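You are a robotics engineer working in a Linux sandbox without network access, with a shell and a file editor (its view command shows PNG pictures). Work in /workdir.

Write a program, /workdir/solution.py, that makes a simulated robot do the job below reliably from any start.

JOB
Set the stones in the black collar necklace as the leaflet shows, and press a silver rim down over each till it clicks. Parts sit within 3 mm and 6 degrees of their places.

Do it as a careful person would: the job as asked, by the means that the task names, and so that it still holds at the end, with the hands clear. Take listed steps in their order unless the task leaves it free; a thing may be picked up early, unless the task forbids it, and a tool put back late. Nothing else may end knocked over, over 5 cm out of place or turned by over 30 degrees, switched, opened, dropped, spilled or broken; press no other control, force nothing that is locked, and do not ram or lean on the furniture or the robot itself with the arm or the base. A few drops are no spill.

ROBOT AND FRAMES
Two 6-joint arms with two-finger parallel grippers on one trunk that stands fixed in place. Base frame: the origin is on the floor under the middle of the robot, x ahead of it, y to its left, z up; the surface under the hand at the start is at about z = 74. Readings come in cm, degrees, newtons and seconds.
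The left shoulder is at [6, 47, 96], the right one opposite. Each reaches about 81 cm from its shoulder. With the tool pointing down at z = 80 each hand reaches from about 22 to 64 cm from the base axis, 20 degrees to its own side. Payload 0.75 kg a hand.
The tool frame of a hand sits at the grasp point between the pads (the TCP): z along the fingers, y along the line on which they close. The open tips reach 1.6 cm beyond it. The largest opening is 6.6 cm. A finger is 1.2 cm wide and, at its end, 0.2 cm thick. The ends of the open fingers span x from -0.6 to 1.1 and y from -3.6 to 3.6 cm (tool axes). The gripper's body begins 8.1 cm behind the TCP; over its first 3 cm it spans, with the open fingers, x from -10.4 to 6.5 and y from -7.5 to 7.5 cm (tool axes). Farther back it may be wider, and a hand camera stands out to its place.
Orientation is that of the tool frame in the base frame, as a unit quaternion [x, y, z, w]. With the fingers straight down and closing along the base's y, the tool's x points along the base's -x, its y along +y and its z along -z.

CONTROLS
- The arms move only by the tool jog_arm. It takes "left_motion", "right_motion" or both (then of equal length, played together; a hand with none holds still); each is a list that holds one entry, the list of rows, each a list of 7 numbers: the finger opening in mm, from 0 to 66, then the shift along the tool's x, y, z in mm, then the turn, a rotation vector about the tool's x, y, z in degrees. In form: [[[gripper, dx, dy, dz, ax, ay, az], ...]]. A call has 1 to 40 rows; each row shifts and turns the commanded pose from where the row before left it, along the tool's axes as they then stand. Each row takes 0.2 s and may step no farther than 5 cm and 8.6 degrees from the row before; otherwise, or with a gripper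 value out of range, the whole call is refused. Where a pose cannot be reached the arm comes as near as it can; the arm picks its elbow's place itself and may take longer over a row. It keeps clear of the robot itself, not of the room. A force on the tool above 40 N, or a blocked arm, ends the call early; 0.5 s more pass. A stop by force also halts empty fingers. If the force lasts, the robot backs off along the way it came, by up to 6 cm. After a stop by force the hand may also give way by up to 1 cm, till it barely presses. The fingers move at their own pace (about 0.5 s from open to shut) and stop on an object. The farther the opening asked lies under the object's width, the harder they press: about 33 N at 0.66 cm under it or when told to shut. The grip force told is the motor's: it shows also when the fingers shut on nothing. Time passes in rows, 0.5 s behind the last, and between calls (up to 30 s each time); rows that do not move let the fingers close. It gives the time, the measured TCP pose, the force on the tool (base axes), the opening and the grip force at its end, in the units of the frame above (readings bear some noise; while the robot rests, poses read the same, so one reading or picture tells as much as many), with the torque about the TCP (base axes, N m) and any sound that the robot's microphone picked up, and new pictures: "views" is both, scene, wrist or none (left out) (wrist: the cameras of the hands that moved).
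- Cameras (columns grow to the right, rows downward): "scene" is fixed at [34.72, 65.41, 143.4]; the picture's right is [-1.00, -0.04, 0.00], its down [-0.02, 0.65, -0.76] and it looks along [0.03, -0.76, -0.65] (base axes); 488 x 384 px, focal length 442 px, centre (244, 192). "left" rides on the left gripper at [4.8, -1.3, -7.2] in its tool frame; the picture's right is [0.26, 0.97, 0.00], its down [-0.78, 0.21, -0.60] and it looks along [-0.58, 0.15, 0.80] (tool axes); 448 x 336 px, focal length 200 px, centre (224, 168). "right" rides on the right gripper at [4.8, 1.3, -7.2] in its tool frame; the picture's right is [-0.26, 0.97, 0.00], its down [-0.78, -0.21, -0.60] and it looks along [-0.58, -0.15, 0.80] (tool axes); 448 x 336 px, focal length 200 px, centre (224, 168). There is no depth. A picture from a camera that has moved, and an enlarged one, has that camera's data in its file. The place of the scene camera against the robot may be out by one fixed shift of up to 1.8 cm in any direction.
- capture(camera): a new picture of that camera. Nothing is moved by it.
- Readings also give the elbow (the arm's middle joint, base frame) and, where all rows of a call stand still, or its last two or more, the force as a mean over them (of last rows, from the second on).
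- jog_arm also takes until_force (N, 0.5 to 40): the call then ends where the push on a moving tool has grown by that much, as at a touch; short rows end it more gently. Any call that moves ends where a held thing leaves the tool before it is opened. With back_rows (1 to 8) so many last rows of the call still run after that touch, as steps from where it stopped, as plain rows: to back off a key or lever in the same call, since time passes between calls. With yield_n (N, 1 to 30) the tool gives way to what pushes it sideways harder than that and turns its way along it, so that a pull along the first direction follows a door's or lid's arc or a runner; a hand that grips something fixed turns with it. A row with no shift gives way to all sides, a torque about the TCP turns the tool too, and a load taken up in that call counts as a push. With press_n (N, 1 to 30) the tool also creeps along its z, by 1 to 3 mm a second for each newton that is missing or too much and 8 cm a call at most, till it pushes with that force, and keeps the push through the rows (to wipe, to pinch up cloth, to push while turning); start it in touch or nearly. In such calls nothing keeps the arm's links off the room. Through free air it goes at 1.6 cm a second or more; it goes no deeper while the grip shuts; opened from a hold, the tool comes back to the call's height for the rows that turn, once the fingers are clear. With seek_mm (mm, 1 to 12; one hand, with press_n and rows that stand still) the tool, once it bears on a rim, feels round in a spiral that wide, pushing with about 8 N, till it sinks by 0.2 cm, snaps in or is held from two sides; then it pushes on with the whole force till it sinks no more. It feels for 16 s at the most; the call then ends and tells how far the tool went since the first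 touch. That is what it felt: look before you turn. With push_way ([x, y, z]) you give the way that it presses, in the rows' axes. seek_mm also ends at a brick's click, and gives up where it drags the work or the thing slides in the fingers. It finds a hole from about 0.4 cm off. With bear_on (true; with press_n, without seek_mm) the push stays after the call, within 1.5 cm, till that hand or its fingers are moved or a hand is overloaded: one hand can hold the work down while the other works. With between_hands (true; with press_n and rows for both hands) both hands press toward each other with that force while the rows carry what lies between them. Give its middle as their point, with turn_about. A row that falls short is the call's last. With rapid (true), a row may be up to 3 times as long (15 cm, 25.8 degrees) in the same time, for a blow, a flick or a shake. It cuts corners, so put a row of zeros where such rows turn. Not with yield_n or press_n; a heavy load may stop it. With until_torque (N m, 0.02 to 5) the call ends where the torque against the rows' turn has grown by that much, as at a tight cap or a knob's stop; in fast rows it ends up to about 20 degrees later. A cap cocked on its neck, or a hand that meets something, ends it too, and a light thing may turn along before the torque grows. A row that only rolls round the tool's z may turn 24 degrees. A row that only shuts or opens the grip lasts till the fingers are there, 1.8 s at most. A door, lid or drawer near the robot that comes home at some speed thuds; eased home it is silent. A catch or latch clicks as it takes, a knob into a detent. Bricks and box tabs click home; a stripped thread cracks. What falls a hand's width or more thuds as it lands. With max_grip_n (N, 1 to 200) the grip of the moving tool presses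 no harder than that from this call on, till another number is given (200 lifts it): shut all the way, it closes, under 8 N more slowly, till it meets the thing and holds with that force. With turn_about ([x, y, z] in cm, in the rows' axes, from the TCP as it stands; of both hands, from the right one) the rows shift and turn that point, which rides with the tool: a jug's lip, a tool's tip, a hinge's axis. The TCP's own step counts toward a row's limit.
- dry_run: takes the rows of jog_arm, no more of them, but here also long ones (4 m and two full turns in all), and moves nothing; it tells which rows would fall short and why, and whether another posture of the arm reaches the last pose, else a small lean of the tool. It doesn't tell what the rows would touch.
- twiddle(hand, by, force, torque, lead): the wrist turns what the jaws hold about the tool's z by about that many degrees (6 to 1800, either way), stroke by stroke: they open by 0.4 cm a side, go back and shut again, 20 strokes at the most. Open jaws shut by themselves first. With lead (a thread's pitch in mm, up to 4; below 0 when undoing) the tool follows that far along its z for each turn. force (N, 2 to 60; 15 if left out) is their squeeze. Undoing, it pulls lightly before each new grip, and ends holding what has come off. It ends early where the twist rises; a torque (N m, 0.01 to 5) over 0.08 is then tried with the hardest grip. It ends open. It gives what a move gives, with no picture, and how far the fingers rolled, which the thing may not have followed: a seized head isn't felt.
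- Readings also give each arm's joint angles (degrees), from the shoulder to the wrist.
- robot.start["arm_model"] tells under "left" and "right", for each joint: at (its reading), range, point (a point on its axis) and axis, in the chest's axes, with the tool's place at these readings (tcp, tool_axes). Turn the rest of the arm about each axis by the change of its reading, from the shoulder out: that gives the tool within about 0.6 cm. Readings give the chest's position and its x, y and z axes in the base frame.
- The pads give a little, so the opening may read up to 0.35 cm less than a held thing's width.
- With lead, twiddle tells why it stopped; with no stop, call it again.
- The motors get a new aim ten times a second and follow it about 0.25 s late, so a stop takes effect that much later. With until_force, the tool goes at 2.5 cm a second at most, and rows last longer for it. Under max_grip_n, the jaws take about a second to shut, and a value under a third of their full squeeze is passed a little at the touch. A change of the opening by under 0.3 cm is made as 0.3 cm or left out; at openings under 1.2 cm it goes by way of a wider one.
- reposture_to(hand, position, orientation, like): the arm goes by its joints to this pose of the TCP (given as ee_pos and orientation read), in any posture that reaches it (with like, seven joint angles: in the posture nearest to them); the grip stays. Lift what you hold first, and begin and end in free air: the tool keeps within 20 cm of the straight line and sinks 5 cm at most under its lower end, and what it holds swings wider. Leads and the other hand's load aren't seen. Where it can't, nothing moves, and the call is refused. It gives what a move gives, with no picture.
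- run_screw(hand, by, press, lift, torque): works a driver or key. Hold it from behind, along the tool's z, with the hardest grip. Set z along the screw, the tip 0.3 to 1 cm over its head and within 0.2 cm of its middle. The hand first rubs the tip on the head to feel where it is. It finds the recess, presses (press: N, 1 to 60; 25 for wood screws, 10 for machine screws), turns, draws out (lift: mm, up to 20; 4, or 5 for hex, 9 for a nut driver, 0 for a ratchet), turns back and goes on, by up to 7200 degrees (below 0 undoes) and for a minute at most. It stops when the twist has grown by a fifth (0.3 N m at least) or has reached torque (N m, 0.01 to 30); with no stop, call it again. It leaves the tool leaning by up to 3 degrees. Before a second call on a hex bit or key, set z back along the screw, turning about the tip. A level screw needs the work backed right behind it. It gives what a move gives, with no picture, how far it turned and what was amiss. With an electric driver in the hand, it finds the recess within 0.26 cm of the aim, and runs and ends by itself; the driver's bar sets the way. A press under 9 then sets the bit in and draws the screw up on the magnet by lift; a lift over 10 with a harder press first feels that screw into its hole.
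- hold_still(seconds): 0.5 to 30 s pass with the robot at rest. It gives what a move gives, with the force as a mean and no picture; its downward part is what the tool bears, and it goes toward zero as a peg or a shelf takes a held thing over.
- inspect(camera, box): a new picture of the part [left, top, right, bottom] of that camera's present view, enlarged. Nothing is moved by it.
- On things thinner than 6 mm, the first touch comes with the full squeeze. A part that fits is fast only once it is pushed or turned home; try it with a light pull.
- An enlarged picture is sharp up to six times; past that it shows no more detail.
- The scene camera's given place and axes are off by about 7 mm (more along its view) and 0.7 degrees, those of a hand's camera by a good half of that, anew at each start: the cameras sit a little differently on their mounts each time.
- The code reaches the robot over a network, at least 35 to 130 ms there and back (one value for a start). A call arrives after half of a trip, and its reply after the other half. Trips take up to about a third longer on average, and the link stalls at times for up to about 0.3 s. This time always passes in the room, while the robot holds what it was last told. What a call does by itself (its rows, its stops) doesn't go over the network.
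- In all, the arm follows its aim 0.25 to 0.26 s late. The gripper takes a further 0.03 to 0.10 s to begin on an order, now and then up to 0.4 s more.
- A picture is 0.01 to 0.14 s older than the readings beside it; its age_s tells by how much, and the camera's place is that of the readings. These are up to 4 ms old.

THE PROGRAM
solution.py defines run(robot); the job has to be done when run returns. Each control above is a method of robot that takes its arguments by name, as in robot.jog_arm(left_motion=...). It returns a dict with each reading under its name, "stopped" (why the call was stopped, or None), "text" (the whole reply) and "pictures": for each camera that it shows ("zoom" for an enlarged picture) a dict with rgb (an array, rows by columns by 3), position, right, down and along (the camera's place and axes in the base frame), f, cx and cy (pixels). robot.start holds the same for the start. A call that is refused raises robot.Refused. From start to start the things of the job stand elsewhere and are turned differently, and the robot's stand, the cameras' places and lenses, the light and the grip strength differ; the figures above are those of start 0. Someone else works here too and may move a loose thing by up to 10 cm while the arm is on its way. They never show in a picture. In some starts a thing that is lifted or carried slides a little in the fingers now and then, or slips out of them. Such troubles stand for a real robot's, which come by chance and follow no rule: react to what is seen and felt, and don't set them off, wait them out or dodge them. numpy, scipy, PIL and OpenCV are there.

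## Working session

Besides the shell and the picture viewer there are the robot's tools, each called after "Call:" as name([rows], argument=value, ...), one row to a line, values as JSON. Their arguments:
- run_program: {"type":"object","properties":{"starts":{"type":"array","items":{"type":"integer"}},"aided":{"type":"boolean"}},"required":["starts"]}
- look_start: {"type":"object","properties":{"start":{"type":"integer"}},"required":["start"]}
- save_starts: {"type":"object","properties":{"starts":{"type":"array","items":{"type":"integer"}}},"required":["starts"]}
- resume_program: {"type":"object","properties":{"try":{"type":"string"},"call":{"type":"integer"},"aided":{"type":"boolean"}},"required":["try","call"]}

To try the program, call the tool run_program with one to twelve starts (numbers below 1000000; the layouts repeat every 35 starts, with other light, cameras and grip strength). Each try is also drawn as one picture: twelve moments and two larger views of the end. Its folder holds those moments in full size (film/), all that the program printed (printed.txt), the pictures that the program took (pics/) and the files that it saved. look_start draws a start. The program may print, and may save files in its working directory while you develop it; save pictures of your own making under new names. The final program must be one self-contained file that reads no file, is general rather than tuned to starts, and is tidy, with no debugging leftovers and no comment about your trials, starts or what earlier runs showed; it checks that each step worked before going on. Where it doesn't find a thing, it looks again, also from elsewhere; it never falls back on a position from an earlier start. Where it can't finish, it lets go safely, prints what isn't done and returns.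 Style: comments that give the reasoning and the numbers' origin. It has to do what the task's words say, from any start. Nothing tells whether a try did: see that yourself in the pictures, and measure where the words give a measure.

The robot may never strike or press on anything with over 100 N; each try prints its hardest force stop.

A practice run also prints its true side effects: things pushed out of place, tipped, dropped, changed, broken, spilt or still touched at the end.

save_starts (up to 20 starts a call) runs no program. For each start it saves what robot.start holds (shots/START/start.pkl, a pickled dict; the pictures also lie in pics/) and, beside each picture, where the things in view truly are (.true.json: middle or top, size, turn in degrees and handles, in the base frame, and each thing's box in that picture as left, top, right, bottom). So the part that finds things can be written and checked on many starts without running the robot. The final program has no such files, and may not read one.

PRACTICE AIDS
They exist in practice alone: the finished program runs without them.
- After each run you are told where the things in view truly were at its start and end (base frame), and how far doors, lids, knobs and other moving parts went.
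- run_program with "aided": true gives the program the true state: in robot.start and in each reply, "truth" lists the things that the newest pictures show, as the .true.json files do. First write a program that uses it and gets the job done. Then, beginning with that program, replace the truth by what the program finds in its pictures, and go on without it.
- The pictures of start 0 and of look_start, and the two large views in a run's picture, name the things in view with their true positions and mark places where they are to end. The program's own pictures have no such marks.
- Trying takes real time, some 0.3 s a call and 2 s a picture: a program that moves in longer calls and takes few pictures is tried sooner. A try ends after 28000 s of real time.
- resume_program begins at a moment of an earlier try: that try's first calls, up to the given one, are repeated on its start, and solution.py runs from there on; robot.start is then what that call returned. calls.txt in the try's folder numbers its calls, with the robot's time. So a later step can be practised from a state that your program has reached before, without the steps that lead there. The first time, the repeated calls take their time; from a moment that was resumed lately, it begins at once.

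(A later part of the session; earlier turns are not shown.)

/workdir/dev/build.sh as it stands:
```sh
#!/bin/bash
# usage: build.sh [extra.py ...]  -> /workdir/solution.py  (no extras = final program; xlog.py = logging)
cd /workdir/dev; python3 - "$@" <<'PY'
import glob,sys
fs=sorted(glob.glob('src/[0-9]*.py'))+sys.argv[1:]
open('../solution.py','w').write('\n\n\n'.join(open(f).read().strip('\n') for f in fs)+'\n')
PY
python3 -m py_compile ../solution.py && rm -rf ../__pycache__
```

```bash
cd /workdir/dev; cat src/80_hands.py
```

```text
# ---------------------------------------------------------------- taking and setting a part
SQUEEZE = .8        # cm under a part's width: from 0.66 on the grip has its full 33 N
PAD_GIVE = .11      # cm that the opening then reads under the width, give or take 0.06
CENTRED = .08       # cm: a rim's mouth is that much wider than the cup, and a stone's chamfer more
HOVER = .8          # of a part's base over its seat: clear of the cup's wall, and little enough for a stone to drop
GRIP_PUSHES = (7,)                  # N; from about 13 on, a rim that has caught on its cup slides in the fingers
TIP_PUSHES = 10, 16, 21, 25, 28     # N; a push fit needs up to about 25, and with friction 30 would read as a stop
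# The fingertips may slide on a rim's face, most as it clicks. 0.39 cm to one side, one of them is in the groove between
# the rim and the stone; so no push begins more than 0.2 cm off, and from 0.28 cm on a tip is taken to be caught.
ON_FACE, IN_GROOVE = .2, .28


class CollarLost(Failed):
    def __init__(self):
        super().__init__("the collar isn't where it was")


def good(fit, share=.42):
    return fit.length > 2 and fit.matched > share * fit.length


def tip_heights(tool, opening, pose):
    """How far the corners of the fingertips lie over the plane of this pose's base."""
    corners = np.vstack([finger_section(side, opening, 0) for side in (1, -1)]) @ tool[1].T + tool[0]
    return (corners - pose[0]) @ pose[1][:, 2]


def regain(arm, room):
    """After a stop: up by rows, which need no knowledge of the aim, and then tell the robot the aim anew."""
    for height in (2, 1):
        try:
            rise(arm, room, height)
        except Halted:
            continue
    for share in (.1, .5, 1):
        try:
            return arm.restart(drawn_in(arm.q, share))
        except arm.robot.Refused:
            continue


class Setter(Lookout):
    def __init__(self, robot):
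        super().__init__(robot)
        self.part = None    # the part in the hand
        self.held = None    # and its pose in the tool frame

    def lower(self, position, axes):
        """A short way in nearly free air; the last cm is left to Arm.ease."""
        arm = self.arm
        goal = arm.joints_for((position, axes))
        if not np.isfinite(goal).all():
            raise Failed("out of reach")
        arm.follow(np.linspace(arm.q, goal, 3)[1:])

    def take(self, part, plan):
        """Close the fingers on a part, going by two pictures on the way down."""
        self.use(plan.arm)
        arm, kind, pose = self.arm, part.kind, part.pose

        def over(axes, height):
            return grip_point(pose) - axes @ plan.pad + height * UP

        tips = tip_heights((over(plan.axes, 0), plan.axes), plan.opening, (pose[0], np.eye(3))).min() + pose[0][2]
        clear = kind.hull(pose)[:, 2].max() - tips + .4
        arm.opening = plan.opening
        part.stances.append(plan.axes)
        part.examined = False
        travel(arm, self.room, (over(plan.axes, clear + 2.7), plan.axes))
        for reach in (1.6, .8):
            picture = narrowed(arm.look(grip_point(pose), 3.2), kind, pose[0])
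            fit = refit(picture, kind, pose, reach, [.4] * 3 + [1 if part.tilt < 1 else 3] * 3)
            # The two pictures agree within 0.1 cm or so, unless one of the fits is wrong.
            if not good(fit) or (reach < 1 and np.linalg.norm((fit.pose[0] - pose[0])[:2]) > .45):
                raise Failed(f"the {kind.name} isn't where it was")
            pose = fit.pose[0], pose[1] if part.tilt < 1 else fit.pose[1]
            if reach > 1:
                self.lower(over(plan.axes, clear), plan.axes)
        for height, within in ((clear - .3, .25), (.5, .25), (0, 0), (0, .2)):
            if np.linalg.norm(over(arm.pose[1], height) - arm.pose[0]) > within:
                arm.ease(over(arm.pose[1], height))
        if arm.pose[0][2] > over(arm.pose[1], .4)[2]:
            raise Failed(f"the fingers don't get down beside the {kind.name}")
        arm.grip(2 * kind.radius - SQUEEZE)
        # The next size, and a stone's cup, are at least 0.3 cm wider or narrower.
        if abs(arm.width + PAD_GIVE - 2 * kind.radius) > .17:
            raise Failed(f"what the fingers hold isn't as wide as the {kind.name}")
        # Closing centres the part between the fingers and squares it to them.
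        position, axes = relative(arm.pose, pose)
        axis = unit(axes[:, 2] * [1, 0, 1])
        self.part, self.held = part, (grip_point((position, axes)) * [1, 0, 1] - GRIP_HEIGHT * axis, axes_along(axis))
        self.room.load = kind.hull(self.held)

    def lift(self):
        """Lift the part and see just how it sits in the fingers."""
        arm, part = self.arm, self.part
        self.withdraw()
        picture = arm.look(grip_point(compose(arm.pose, self.held)), 2.5)
        expected = compose(picture.tool, self.held)
        fit = refit(picture, part.kind, expected, .4, [.1] * 3 + [1.5 if part.tilt < 1 else 3] * 3)
        self.held = relative(picture.tool, fit.pose)
        if not self.watch_hold(picture):
            raise Failed(f"the {part.kind.name} sits badly in the fingers")

    def watch_hold(self, picture):
        """Follow the part if it has slid in the fingers; says whether its pose there is known."""
        kind, pose = self.part.kind, compose(picture.tool, self.held)
        if self.arm.empty:
            raise Failed(f"the {kind.name} slipped out")
        stayed = align(picture, lambda at: kind.outline(at, picture.pose[0]), pose, [.01] * 3 + [.1] * 3, [1.5])
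        free = refit(picture, kind, pose, .6, [.2] * 3 + [6] * 3)
        # A free fit always gains a little, and may catch on the cup behind; so it has to be clearly better.
        slid = merit(free) > merit(stayed) + .2 * stayed.length and good(free, .5)
        if slid:
            self.held = relative(picture.tool, free.pose)
        return slid or good(stayed, .3)

    def release(self, spare):
        self.part, self.room.load = None, NO_LOAD
        self.arm.grip(self.arm.width + spare)

    def withdraw(self):
        """Up and away, the first cm slowly."""
        self.arm.ease(self.arm.pose[0] + .9 * UP, touching=True)
        rise(self.arm, self.room, .8)

    def let_go(self, spare):
        self.release(spare)
        self.withdraw()

    def lay_down(self, put):
        """Set the part on the table or the board, feeling for it, since its height is only known to some mm."""
        arm, part = self.arm, self.part

        def over(axes, height):
            return put.spot - axes @ grip_point(self.held) + height * UP

        travel(arm, self.room, (over(put.axes, 4.5), put.axes))
        self.lower(over(put.axes, 1.4), put.axes)
        arm.ease(over(arm.pose[1], .6))
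        for depth in (.3, .7, 1.1):
            arm.ease(over(arm.pose[1], -depth), touching=True)
            if arm.pose[0][2] > over(arm.pose[1], .3 - depth)[2]:
                break
        arm.relax()
        pose = compose(arm.pose, self.held)
        middle = pose[0] + pose[1][:, 2] * part.kind.height / 2
        part.pose = resting(self.room, part.kind, middle + 20 * UP, middle, pose[1][:, 2] if abs(put.tilt) > 45 else UP)
        part.stances = []
        self.let_go(1.2)

    def line_up(self, cup, axes, hover, centred):
        """Bring the held part, or else the point of the hand that self.held names, to hover over a cup. Hand and cup
        are measured in the same picture, so the arm's errors drop out. Gives the cup's seat as this arm sees it,
        or None if the part has slid and needs a new stance."""
        arm, room, part = self.arm, self.room, self.part
        seat, slant = cup.pose(room.collar)[0], slant_of(self.held[1][:, 2])

        def over(axes, height):
            return seat - axes @ self.held[0] + height * UP

        travel(arm, room, (over(axes, 3.5), axes))
        for look in range(14):
            picture = arm.look(seat + .6 * UP, 6)
            if part:
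                self.watch_hold(picture)
                if abs(slant_of(self.held[1][:, 2]) - slant) > 3:
                    rise(arm, room)
                    return None
                picture.block(part.kind.hull(compose(picture.tool, self.held), .05))
            fit = track_collar(arm, room, picture)
            if not good(fit):
                raise CollarLost()
            seat = cup.pose(fit.pose)[0]
            miss = arm.pose[0] - over(arm.pose[1], 0)
            if look == 0:
                # Where there is a stone already, its dome has to be cleared.
                self.lower(over(axes, 1.4 if part and part.kind.hue else 2), axes)
            elif look > 1 and np.hypot(*miss[:2]) < centred * np.clip((look - 1) / 4, 1, 2) and miss[2] < hover + .2:
                return seat
            else:
                arm.ease(over(arm.pose[1], hover))
        raise Failed("the hand won't line up with the cup")

    def off_middle(self, rim):
        """How far the fingertips on a rim's face lie to one side, along the line on which they close."""
        top = compose(self.arm.pose, self.held)[0]
        picture = self.arm.look(top, 2.2, .03)
        fit = refit(picture, rim.kind, (top - RIM_HEIGHT * UP, np.eye(3)), .7, [.4, .4, .15, 2, 2, 2])
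        return abs((compose(fit.pose, (RIM_HEIGHT * UP, np.eye(3)))[0] - top) @ picture.tool[1][:, 1]) if good(fit, .3) else np.inf

    def unwedge(self, rim):
        """A fingertip in the groove would take the collar up with it; closing the fingers works it out over the dome."""
        arm = self.arm
        for change in (-.6, .6) if self.off_middle(rim) > IN_GROOVE else ():
            # The robot takes the fingertip's coming free for a load that is lost, and ends that move.
            with suppress(Halted):
                arm.ease(arm.pose[0] + .35 * UP, touching=True)
            with suppress(Halted):
                arm.grip(arm.opening + change)

    def press(self, rim, goal):
        """Go down to the goal and push harder and harder till the rim clicks; then take the hand away."""
        arm, gripped = self.arm, self.part is not None
        arm.clicked = False
        try:
            arm.ease(goal, touching=True)
            arm.push(3, arm.q)
            anchor = arm.q
            for newtons in GRIP_PUSHES if gripped else TIP_PUSHES:
                if arm.clicked or (not gripped and self.off_middle(rim) > ON_FACE):
                    break
                arm.push(newtons, anchor)
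            if gripped:
                # A light push stays on till the fingers are open, or the hand may spring back and take the rim along.
                arm.push(3, arm.q)
                self.release(.8)
            arm.relax()
            if not gripped:
                self.unwedge(rim)
            self.withdraw()
        except Halted:
            # Let go before anything else, or the rim takes the collar up with it.
            if not gripped:
                self.unwedge(rim)
            self.release(.5)
            regain(arm, self.room)
        finally:
            rim.fast = arm.clicked
            # One that hasn't clicked may have come off, so it counts as loose till it is seen on its cup.
            rim.cup = self.room.cup_near(rim.pose[0], 1) if rim.fast else None

    def see_collar(self, picture, cup, kind):
        """The collar in this picture, whatever lies in this cup masked; notes where it has got to."""
        free = picture.free.copy()
        picture.block(kind.hull(cup.pose(self.room.collar), .3))
        fit = track_collar(self.arm, self.room, picture)
        picture.free = free
        if not good(fit):
            raise CollarLost()
        self.room.move_collar(fit.pose)
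        return fit.pose

    def sits_in(self, picture, kind, cup):
        """Whether a stone lies in the middle of its cup, or a rim well enough on it to be pressed."""
        seat = cup.pose(self.see_collar(picture, cup, kind))
        if kind.hue:
            # Under 0.1 cm when it is seated, over 0.2 when it rides on the wall.
            return colour_miss(picture, kind, seat, self.room.rimmed(cup)) < .16
        fit = refit(picture, kind, seat, .8, [.4, .4, .1, 5, 5, 5])
        position, axes = relative(seat, fit.pose)
        # A rim that rests on its cup is seen within 0.25 cm of the middle, one that is cocked from 0.37 on.
        return good(fit) and np.hypot(*position[:2]) < .31 and angle_between(axes[:, 2], UP) < 12 \
            and framed(picture, kind, fit.pose)

    def check_seat(self, part, cup):
        """Look from where the hand is, and in doubt from a little farther off."""
        point = cup.pose(self.room.collar, 1)[0]
        sits = self.sits_in(self.arm.look(point, 6), part.kind, cup) or part.fast \
            or self.sits_in(self.look_at(point, 16, 6, lambda sight, q: steep(sight), [self.arm]), part.kind, cup)
        part.cup = cup if sits else None
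        if not sits:
            raise Failed(f"the {part.kind.name} doesn't sit right")

    def set_in(self, cup, seat):
        """From the hover: drop the stone, or push the rim on. Lowered any farther, a stone would be cocked by the
        fingertips landing on the cup's wall."""
        arm, part = self.arm, self.part
        part.pose, part.stances = cup.pose(self.room.collar), []
        if part.kind.hue:
            self.let_go(.5)
        else:
            self.press(part, seat - arm.pose[1] @ self.held[0] + (RESTING + .1) * UP)
        self.check_seat(part, cup)

    def press_home(self, rim):
        """Press on the top face of a rim that rests on its cup."""
        plan = pressing(self.arms, self.room, rim, self.arm)
        if plan is None:
            raise Failed(f"there is no way to press the {rim.kind.name}")
        rim.stances.append(plan.axes)
        self.use(plan.arm)
        arm, cup = self.arm, rim.cup
        arm.opening, self.held = plan.opening, (plan.pad, plan.axes.T)
        # The face is 0.5 cm wide, so the fingertips needn't be as well centred as a part.
        seat = self.line_up(cup, plan.axes, RESTING + RIM_HEIGHT + .4, 1.6 * CENTRED)
        self.press(rim, seat - arm.pose[1] @ plan.pad + (RESTING + RIM_HEIGHT - .1) * UP)
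        self.check_seat(rim, cup)
        if not rim.fast:
            raise Failed(f"the {rim.kind.name} didn't click")
```

```bash
cd /workdir/dev; cat src/90_main.py; cat xlog.py
```

```text
# ---------------------------------------------------------------- the job
STEPS = 48      # for each kind of part: two that both lie upside down take about fifteen
SURVEY = 9      # steps that a new survey of the whole table counts for
TRIES = 4       # a part that can't be lifted in so many may be a phantom, so everything is looked for anew
PRESSES = 5     # a rim that hasn't clicked after so many is taken off and set anew


class Job(Setter):
    def __init__(self, robot):
        super().__init__(robot)
        self.lost_at = None     # where a part was last known that isn't there any more
        self.reviewed = False   # whether the stones have been seen in their cups since a part was last taken
        self.steps_left = dict.fromkeys(STONES + RIMS, STEPS)

    def open_cups(self, kind):
        """The cups that are ready for a part of this kind, from right to left."""
        room = self.room
        cups = [cup for cup in room.cups if cup.size == kind.size
                and sum(part.cup is cup for part in room.parts) == (0 if kind.hue else 1)]
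        return sorted(cups, key=lambda cup: cup.pose(room.collar)[0][1])

    def unpressed(self, kind):
        return [part for part in self.room.parts if part.kind is kind and kind in RIMS and part.cup and not part.fast]

    def loose(self, kinds):
        """The parts of these kinds that aren't in a cup or on one, the surest first."""
        return sorted((part for part in self.room.parts if part.kind in kinds and not part.cup), key=lambda part: -part.merit)

    def all_seen(self):
        wanted = len(self.room.cups)
        return len(self.loose(STONES)) >= wanted and sum(part.merit > SURE for part in self.loose(RIMS)) >= wanted \
            and len(self.loose(SPARES)) >= len(SPARES)

    def forget(self, part):
        self.room.parts.remove(part)
        if part.kind.hue or part.merit > SURE:
            self.lost_at = part.middle

    def search(self, kind):
        """A part is wanting: it was taken for another size, was moved, has rolled off or was overlooked."""
        while kind in RIMS and not self.loose([kind]):
            doubtful = [part for part in self.loose(RIMS) if not part.examined]
            if not doubtful:
                break
            part = min(doubtful, key=lambda part: (abs(part.kind.size - kind.size), -part.merit))
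            if not self.examine(part):
                self.forget(part)
        if not self.loose([kind]) and self.lost_at is None:
            self.survey_anew(kind)

    def survey_anew(self, kind):
        self.steps_left[kind] -= SURVEY
        for part in self.loose(STONES + RIMS):
            self.room.parts.remove(part)
        self.survey(self.room.collar[0], 60)

    def choose(self, kind):
        """The part to go on with, and its cup."""
        room, cups = self.room, self.open_cups(kind)
        parts = sorted(self.loose([kind])[:len(cups)], key=lambda part: part.middle[1])
        if not parts:
            return None, None
        # What lies on the collar is in the way, so it comes first; else begin on the side of the arm that is out.
        part = next((part for part in parts if room.beside_collar(part.middle) < 0), parts[-1 if self.arm.side == "left" else 0])
        if len(parts) == len(cups) and room.beside_collar(part.middle) > 0:
            return part, cups[parts.index(part)]
        return part, min(cups, key=lambda cup: np.linalg.norm(cup.pose(room.collar)[0] - part.middle))

    def step(self, kind):
        """Bring one part of this kind home, or a step nearer to that."""
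        for rim in self.unpressed(kind):
            if len(rim.stances) < PRESSES:
                return self.press_home(rim)
            rim.cup = None
        # A rim is only put over a stone that is known to be there; but one that lies on the collar would hide it.
        if kind in RIMS and not self.reviewed and all(self.room.beside_collar(rim.middle) > 0 for rim in self.loose(RIMS)):
            self.reviewed = True
            return self.review_stones(False)
        if self.lost_at is not None:
            middle, self.lost_at, count = self.lost_at, None, len(self.loose([kind]))
            self.survey(middle, 13, lambda: sum(part.merit > SURE or bool(kind.hue) for part in self.loose([kind])) > count)
        part, cup = self.choose(kind)
        if part is None:
            return self.search(kind)
        if part.tries == TRIES:
            return self.survey_anew(kind)
        if not part.examined:
            if not self.examine(part):
                return self.forget(part)
            if part.kind is not kind or not part.examined:
                return
        part.tries += 1
        planner = Planner(self.arms, self.room, part, cup)
        if self.pick_up(planner):
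            self.deliver(planner)
        else:
            self.make_room(part)

    def pick_up(self, planner):
        """Says whether there was a way to."""
        plan = planner.best()
        if plan:
            self.reviewed = False
            self.take(planner.part, plan)
            self.lift()
            self.part.tries = 0
        return plan is not None

    def planner_for(self, part):
        """For a part that is only to be laid aside, any cup of its size will do."""
        return Planner(self.arms, self.room, part, next(cup for cup in self.room.cups if cup.size == part.kind.size))

    def make_room(self, part):
        """No hand gets at this part: see if its neighbours are really there, and lay the nearest one aside."""
        def apart(other):
            return np.linalg.norm(other.middle - part.middle)

        neighbours = sorted((other for other in self.loose(STONES + RIMS + SPARES) if 0 < apart(other) < 7), key=apart)
        phantoms = [other for other in neighbours if not other.examined and not self.examine(other)]
        for other in phantoms:
            self.forget(other)
        if phantoms:
            return
        for planner in (self.planner_for(other) for other in neighbours if other.examined and other.kind not in SPARES):
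            if self.pick_up(planner):
                return self.put_aside(planner)
        part.examined = False
        raise Failed(f"there is no way to take the {part.kind.name}")

    def deliver(self, planner):
        """Take the held part to its cup; where this hand can't do that with this hold, lay it down for a better one."""
        for _ in range(3):
            put = planner.into_cup(self.arm, slant_of(self.held[1][:, 2]), grip_point(self.held))
            if put.cost > planner.least + 2 * DETOUR or tip_heights(ORIGIN, self.arm.width, self.held).min() < -.05:
                break
            seat = self.line_up(planner.cup, put.axes, HOVER, CENTRED)
            if seat is not None:
                return self.set_in(planner.cup, seat)
        self.put_aside(planner)

    def put_aside(self, planner):
        put = planner.onto_table(self.arm, slant_of(self.held[1][:, 2]), grip_point(self.held))
        if put.axes is None:
            # No free place suits this hold, so the part goes back to where it came from.
            put = Put(0, self.part.stances[-1], grip_point(self.part.pose), self.part.tilt)
        self.lay_down(put)

    def view_collar(self, distance):
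        middle = compose(self.room.collar, ([-5, 0, CUP_TOP], np.eye(3)))[0]
        return self.look_at(middle, distance, 10, lambda sight, q: steep(sight))

    def review_stones(self, rimmed):
        """See that the bare stones, or those under rims, are still in their cups: at a glance, and in doubt from near."""
        room, picture = self.room, self.view_collar(24)
        fit = track_collar(self.arm, room, picture)
        for part in [part for part in room.parts if part.cup and part.kind.hue and room.rimmed(part.cup) == rimmed]:
            if not good(fit) or colour_miss(picture, part.kind, part.cup.pose(fit.pose), rimmed) > .25:
                point = part.cup.pose(room.collar, 1)[0]
                self.look_at(point, 16, 6, lambda sight, q: steep(sight))
                self.attempt(self.check_seat, part, part.cup)

    def recover(self, why):
        """Get the hand free and empty after a step has failed."""
        arm, part = self.arm, self.part
        fell_at = arm.pose[0]
        if not part:
            arm.grip(max(arm.opening, arm.width + .6))
        if isinstance(why, Halted):
            regain(arm, self.room)
        if part and arm.empty:
            self.release(1)
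            self.room.parts.remove(part)
            self.lost_at = fell_at
        rise(arm, self.room)
        if isinstance(why, CollarLost):
            self.reviewed = False
            self.find_collar()
        if self.part:
            self.put_aside(self.planner_for(part))

    def attempt(self, action, *arguments):
        """Do a step; if it fails, clear up after it. Says whether it went through."""
        try:
            action(*arguments)
            return True
        except Failed as failure:
            why = failure
        for _ in range(3):
            print(f"Trying again: {why}.")
            try:
                self.recover(why)
                break
            except Failed as failure:
                why = failure
        return False

    def next_kind(self):
        """The leaflet's order: the stones from the middle outward, and then the rims in the same way."""
        return next((kind for kind in STONES + RIMS
                     if (self.open_cups(kind) or self.unpressed(kind)) and self.steps_left[kind] > 0), None)

    def work(self):
        if not any(self.attempt(self.get_ready) for _ in range(2)):
            return
        self.attempt(self.survey, self.room.collar[0], 46, self.all_seen, False)
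        while kind := self.next_kind():
            self.steps_left[kind] -= 1
            self.attempt(self.step, kind)
        self.attempt(self.review_stones, True)

    def clear_hands(self):
        """One hand is parked already; the other stands back so far that its fingertips are over 25 cm from the work."""
        if self.part:
            self.let_go(1)
        self.view_collar(36)


def run(robot):
    job = Job(robot)
    job.work()
    job.attempt(job.clear_hands) or job.attempt(job.clear_hands)
    for kind in STONES + RIMS:
        done = sum(part.fast or bool(kind.hue and part.cup) for part in job.room.parts if part.kind is kind)
        wanting = sum(cup.size == kind.size for cup in job.room.cups) - done
        if wanting:
            print(f"Not done: {wanting} x {kind.name}.")
# ---- development logging only
import pickle,time,traceback,functools
np.set_printoptions(suppress=True,precision=2,linewidth=220)
OUT=open('out.txt','w',buffering=1); LOG=[]; JOB=[None]; _print=print
def now(): return max(a.reply['time'] for a in JOB[0].arms) if JOB[0] else 0
def P(*a): _print('%4.0f'%now(),*a,file=OUT)
def print(*a): P('!!',*a); (_print(*a) if a[0].startswith('Not') else None)
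def pack(pic): return dict(shot=dict(jpg=cv2.imencode('.png',pic.rgb)[1],f=pic.focal,cx=pic.centre[0]+.5,cy=pic.centre[1]+.5),pose=pic.pose,free=np.packbits(pic.free),tool=pic.tool,q=pic.q)
def keep(tag,pics,**k):
    LOG.append(dict(tag=tag,t=now(),pics=[pack(p) for p in pics],collar=JOB[0].room.collar,side=JOB[0].arm.side,**k)); return '#%d'%(len(LOG)-1)
def tr(name,pt,r=2.5):
    T=[t for t in JOB[0].arm.reply.get('truth',[]) if t['name'].endswith(name.split()[-1]) and np.linalg.norm(np.array(t['centre'])-pt)<r]
    return ' '.join('<%s %s T%s>'%(t['name'].split()[0],t['centre'],t['tilt']) for t in T)
def wrap(owner,name,after=None,before=None):
    f=getattr(owner,name) if owner else globals()[name]
    @functools.wraps(f)
    def g(*a,**k):
        if before: before(*a,**k)
        r=f(*a,**k)
        if after: after(r,*a,**k)
        return r
    if owner: setattr(owner,name,g)
    else: globals()[name]=g
def fs(f): return '%.2f/%.1f'%(f.matched/max(f.length,.01),f.length)
def ps(p): return '%s %s T%.0f'%(p.kind.name,p.middle.round(1),p.tilt)
wrap(Job,'__init__',lambda r,s,robot: JOB.__setitem__(0,s))
wrap(None,'fit_mount',lambda r,a: r or P('mount failed',a.side))
wrap(None,'search_collar',lambda r,pic,*a: r or P('no collar',keep('nocollar',[pic])))
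wrap(Lookout,'get_ready',lambda r,s: P('ready',s.room.collar[0],*[a.offsets.round(1) for a in s.arms]))
wrap(None,'spot_parts',lambda r,pic,room,mid,oc: keep('tile',[pic],pt=mid))
wrap(Lookout,'survey',lambda r,s,m,rad,*a: P('survey',m,rad,'; '.join('%s %.0f,%.0f T%.0f m%.0f'%(p.kind.name[:2]+p.kind.name.split()[1][:3],*p.middle[:2],p.tilt,p.merit) for p in s.room.parts if not p.cup)))
def _id(r,pics,room,kinds,point,axes,reach,count):
    if len(pics)>1: P(' identify',keep('examine',pics,kinds=[k.name for k in kinds],pt=point,best=(r[0][0].name,[f.pose for f in r[0][1]])),' | '.join('%s T%.0f m%.1f'%(k.name[:6],angle_between(f[0].pose[1][:,2],UP),sum(map(merit,f))) for k,f in r[:3]),*map(fs,r[0][1]))
wrap(None,'identify',_id)
wrap(None,'recognise',lambda r,*a: P('  recognised',r[0].name,'T%.0f lead %.1f'%(angle_between(r[1][0].pose[1][:,2],UP),r[2])))
wrap(Lookout,'examine',lambda r,s,p: P('examined',r,p.examined,ps(p),tr(p.kind.name,p.middle)))
def _plan(r,s):
    if r: P('PLAN',ps(s.part),'cup',s.cup.angle,r.arm.side,'cost %.1f slant %.0f lean %.0f'%(r.cost,slant_of(s.part.axis@r.axes),slant_of(r.axes[2])),'pad',r.pad,'open %.1f'%r.opening)
wrap(Planner,'best',_plan)
CTX=['']
def ctx(n): return lambda *a,**k: CTX.__setitem__(0,n)
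def _refit(r,pic,kind,pose,reach,spread):
    n=keep(CTX[0],[pic],kind=kind.name,fit=r.pose,prior=pose); d=twist_between(pose,r.pose)
    if CTX[0]=='face': PU.append('(%.2f)'%(r.matched/max(r.length,.01)))
    elif CTX[0]!='watch': P('  refit',CTX[0],n,fs(r),d[:3],'%.1f'%angle_between(pose[1][:,2],r.pose[1][:,2]))
    else:
        st=align(pic,lambda at: kind.outline(at,pic.pose[0]),pose,[.01]*3+[.1]*3,[1.5]); W[:]=[n,fs(st),fs(r),'%.2f %.0f'%(np.linalg.norm(d[:3]),angle_between(pose[1][:,2],r.pose[1][:,2]))]
W=[]
wrap(None,'refit',_refit)
wrap(Setter,'take',lambda r,s,p,pl: P('  took w %.2f'%(s.arm.width-2*p.kind.radius),'off pad',grip_point(s.held)-pl.pad,'tipgap %.2f'%tip_heights(ORIGIN,s.arm.width,s.held).min()),ctx('take'))
wrap(Setter,'lift',lambda r,s: P('  lifted',*W,'tipgap %.2f'%tip_heights(ORIGIN,s.arm.width,s.held).min()),ctx('lift'))
H=[None]
wrap(Setter,'watch_hold',lambda r,s,pic: (s.held is not H[0] or not r) and P('  HOLD slid',s.held is not H[0],'known',r,*W),lambda s,pic:(ctx('watch')(),H.__setitem__(0,s.held)))
CUP=[None]
def _track(r,arm,room,pic):
    s=JOB[0]
    if CUP[0]: P('   over',*(W if s.part else [keep('overp',[pic],pt=CUP[0].pose(r.pose)[0])]),'collar',fs(r),relative(CUP[0].pose(r.pose),compose(pic.tool,s.held))[0])
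    else: P('   collar',fs(r),r.pose[0]-room.collar[0])
wrap(None,'track_collar',_track)
wrap(Setter,'line_up',lambda *a: CUP.__setitem__(0,None),lambda s,cup,*a: CUP.__setitem__(0,cup))
wrap(Job,'recover',None,lambda *a: CUP.__setitem__(0,None))
PU=[]; P0=[None]
def _push(r,a,n,anchor):
    d=a.pose[0]-P0[0]; PU.append('%d:z%.2f,xy%.2f,F%.0f/%.0f%s'%(n,d[2],np.hypot(*d[:2]),np.hypot(*a.force[:2]),a.force[2],' SNAP'*a.clicked))
wrap(Arm,'push',_push,lambda a,n,anchor: PU or P0.__setitem__(0,a.pose[0]))
PK=['']
wrap(Setter,'press',None,lambda s,*a: (PU.clear(),PK.__setitem__(0,'grip' if s.part else 'tips')))
wrap(Setter,'off_middle',lambda r,s,rim: (PU.append('y%.2f'%r),r>ON_FACE and P('!! OFF FACE %.2f'%r,'#%d'%(len(LOG)-1),'clicked',s.arm.clicked)),ctx('face'))
_send=Arm.send
def send(a,*x,**k):
    try: return _send(a,*x,**k)
    except Halted as e: P('  HALT',str(e)[:90],a.force,'heard',a.reply.get('heard'),a.pose[0]); raise
Arm.send=send
wrap(Setter,'press',lambda r,s,rim,goal: P('  press',PK[0],rim.fast,*PU,tr('rim',rim.pose[0],2)))
wrap(None,'pressing',lambda r,arms,room,rim,out: P('PRESS',rim.kind.name,'cup',rim.cup.angle,r and '%s lean %.0f cost %.1f'%(r.arm.side,slant_of(r.axes[2]),r.cost)))
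wrap(None,'colour_miss',lambda r,pic,k,pose,*a: P('   colour %.2f'%r,k.name,keep('colour',[pic],kind=k.name,fit=pose,prior=pose)))
wrap(None,'framed',lambda r,*a: r or P('   NOT FRAMED'))
wrap(Setter,'sits_in',lambda r,s,pic,k,cup: P('  SITS',r,k.name,tr(k.name,cup.pose(s.room.collar)[0],1.5)),ctx('sits'))
class Abort(Exception): pass
FAILS=[0]
def _budget(s,*a):
    if FAILS[0]>MAXFAIL or now()>MAXTIME: raise Abort('budget')
MAXFAIL,MAXTIME=14,2200
wrap(Job,'step',None,_budget)
wrap(Job,'make_room',None,lambda s,p: P('!! MAKE ROOM',ps(p)))
wrap(Job,'recover',None,lambda *a: FAILS.__setitem__(0,FAILS[0]+1))
wrap(Setter,'lay_down',lambda r,s,put: P('  laid',tr('stone',put.spot),tr('rim',put.spot)),lambda s,put: P('  LAY',put.spot,'tilt',put.tilt,'lean %.0f'%slant_of(put.axes[2]),'cost %.1f'%put.cost))
wrap(None,'way_to',lambda r,arm,room,goal: r is None and P('  NOWAY',arm.side,arm.q,goal,'head',room.headroom(arm.pose).round(2),room.headroom(forward(arm.side,goal+arm.offsets)).round(2),'leaflet',room.leaflet,'off',arm.offsets))
import io,base64
KINDS={k.name:k for k in STONES+SPARES+RIMS}; STATES={}
def snapshot(s,*a):
    class Pk(pickle.Pickler):
        def persistent_id(self,o): return o.name if isinstance(o,Kind) else 'robot' if o is s.robot else None
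    def slim(d): return {k:v for k,v in d.items() if k not in('reply','full_view')}|dict(reply=dict(time=d['reply']['time']),full_view={k:v for k,v in d['full_view'].items() if k!='rgb'})
    f=io.BytesIO(); Pk(f).dump(dict(arms=[slim(a.__dict__) for a in s.arms],arm=s.arms.index(s.arm),room=s.room.__dict__|dict(cups=[c.__dict__ for c in s.room.cups],parts=[p.__dict__|dict(cup=p.cup and s.room.cups.index(p.cup)) for p in s.room.parts]),lost=s.lost_at))
    STATES[CALLS[0]]=f.getvalue(); P('STEP call',CALLS[0])
def restore(robot,blob):
    class Up(pickle.Unpickler):
        def persistent_load(self,n): return robot if n=='robot' else KINDS[n]
    d=Up(io.BytesIO(base64.b64decode(blob))).load(); s=Job.__new__(Job); JOB[0]=s; s.robot=robot; s.arms=[]
    for a in d['arms']:
        arm=Arm.__new__(Arm); arm.__dict__.update(a); arm.full_view['rgb']=np.zeros((336,448,3)); s.arms.append(arm)
    s.arm=s.arms[d['arm']]; s.room=room=Room(d['room']['collar']); room.leaflet=d['room']['leaflet']
    room.parts=[Part(**{k:v for k,v in p.items() if k not in('upright','sights')}|dict(cup=None if p['cup'] is None else room.cups[p['cup']])) for p in d['room']['parts']]
    s.part=s.held=None; s.vain_looks=[]; s.reviewed=False; s.steps_left=dict.fromkeys(STONES+RIMS,STEPS); s.lost_at=d['lost']; return s
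wrap(Job,'step',None,snapshot)
CALLS=[0]; RESUME=None
class Counting:
    def __init__(s,r): s.r=r; s.start=r.start; s.Refused=r.Refused
    def __getattr__(s,n):
        def f(**k):
            CALLS[0]+=1; return getattr(s.r,n)(**k)
        return f
_run=run
def go_on(job):
    while kind:=job.next_kind(): job.steps_left[kind]-=1; job.attempt(job.step,kind)
    job.attempt(job.review_stones,True); job.attempt(job.clear_hands)
def run(robot):
    robot=Counting(robot)
    try:
        if RESUME: CALLS[0]=RESUME[0]; go_on(restore(robot,RESUME[1]))
        else: _run(robot)
        P('END')
    except Abort: P('ABORT'); _print('abort')
    except BaseException: P(traceback.format_exc()); raise
    finally: pickle.dump(LOG,open('log.pkl','wb')); pickle.dump(STATES,open('states.pkl','wb'))
```

```bash
cd /workdir/dev; cp -r src src_v8; ./build.sh xlog.py; tail -5 ../solution.py; cat rep.sh
```

```text
        else: _run(robot)
        P('END')
    except Abort: P('ABORT'); _print('abort')
    except BaseException: P(traceback.format_exc()); raise
    finally: pickle.dump(LOG,open('log.pkl','wb')); pickle.dump(STATES,open('states.pkl','wb'))
#!/bin/bash
# short report of a run's logs
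for d in /workdir/runs/$1_start*; do echo "== ${d##*/} $(tail -1 $d/out.txt | cut -c1-60)"; grep -E "LAY|!!|HALT|SITS False|NOWAY|examined (False|True False)|tips False|Error" $d/out.txt | sed 's/Trying again: //' | cut -c1-${2:-130}; done
```

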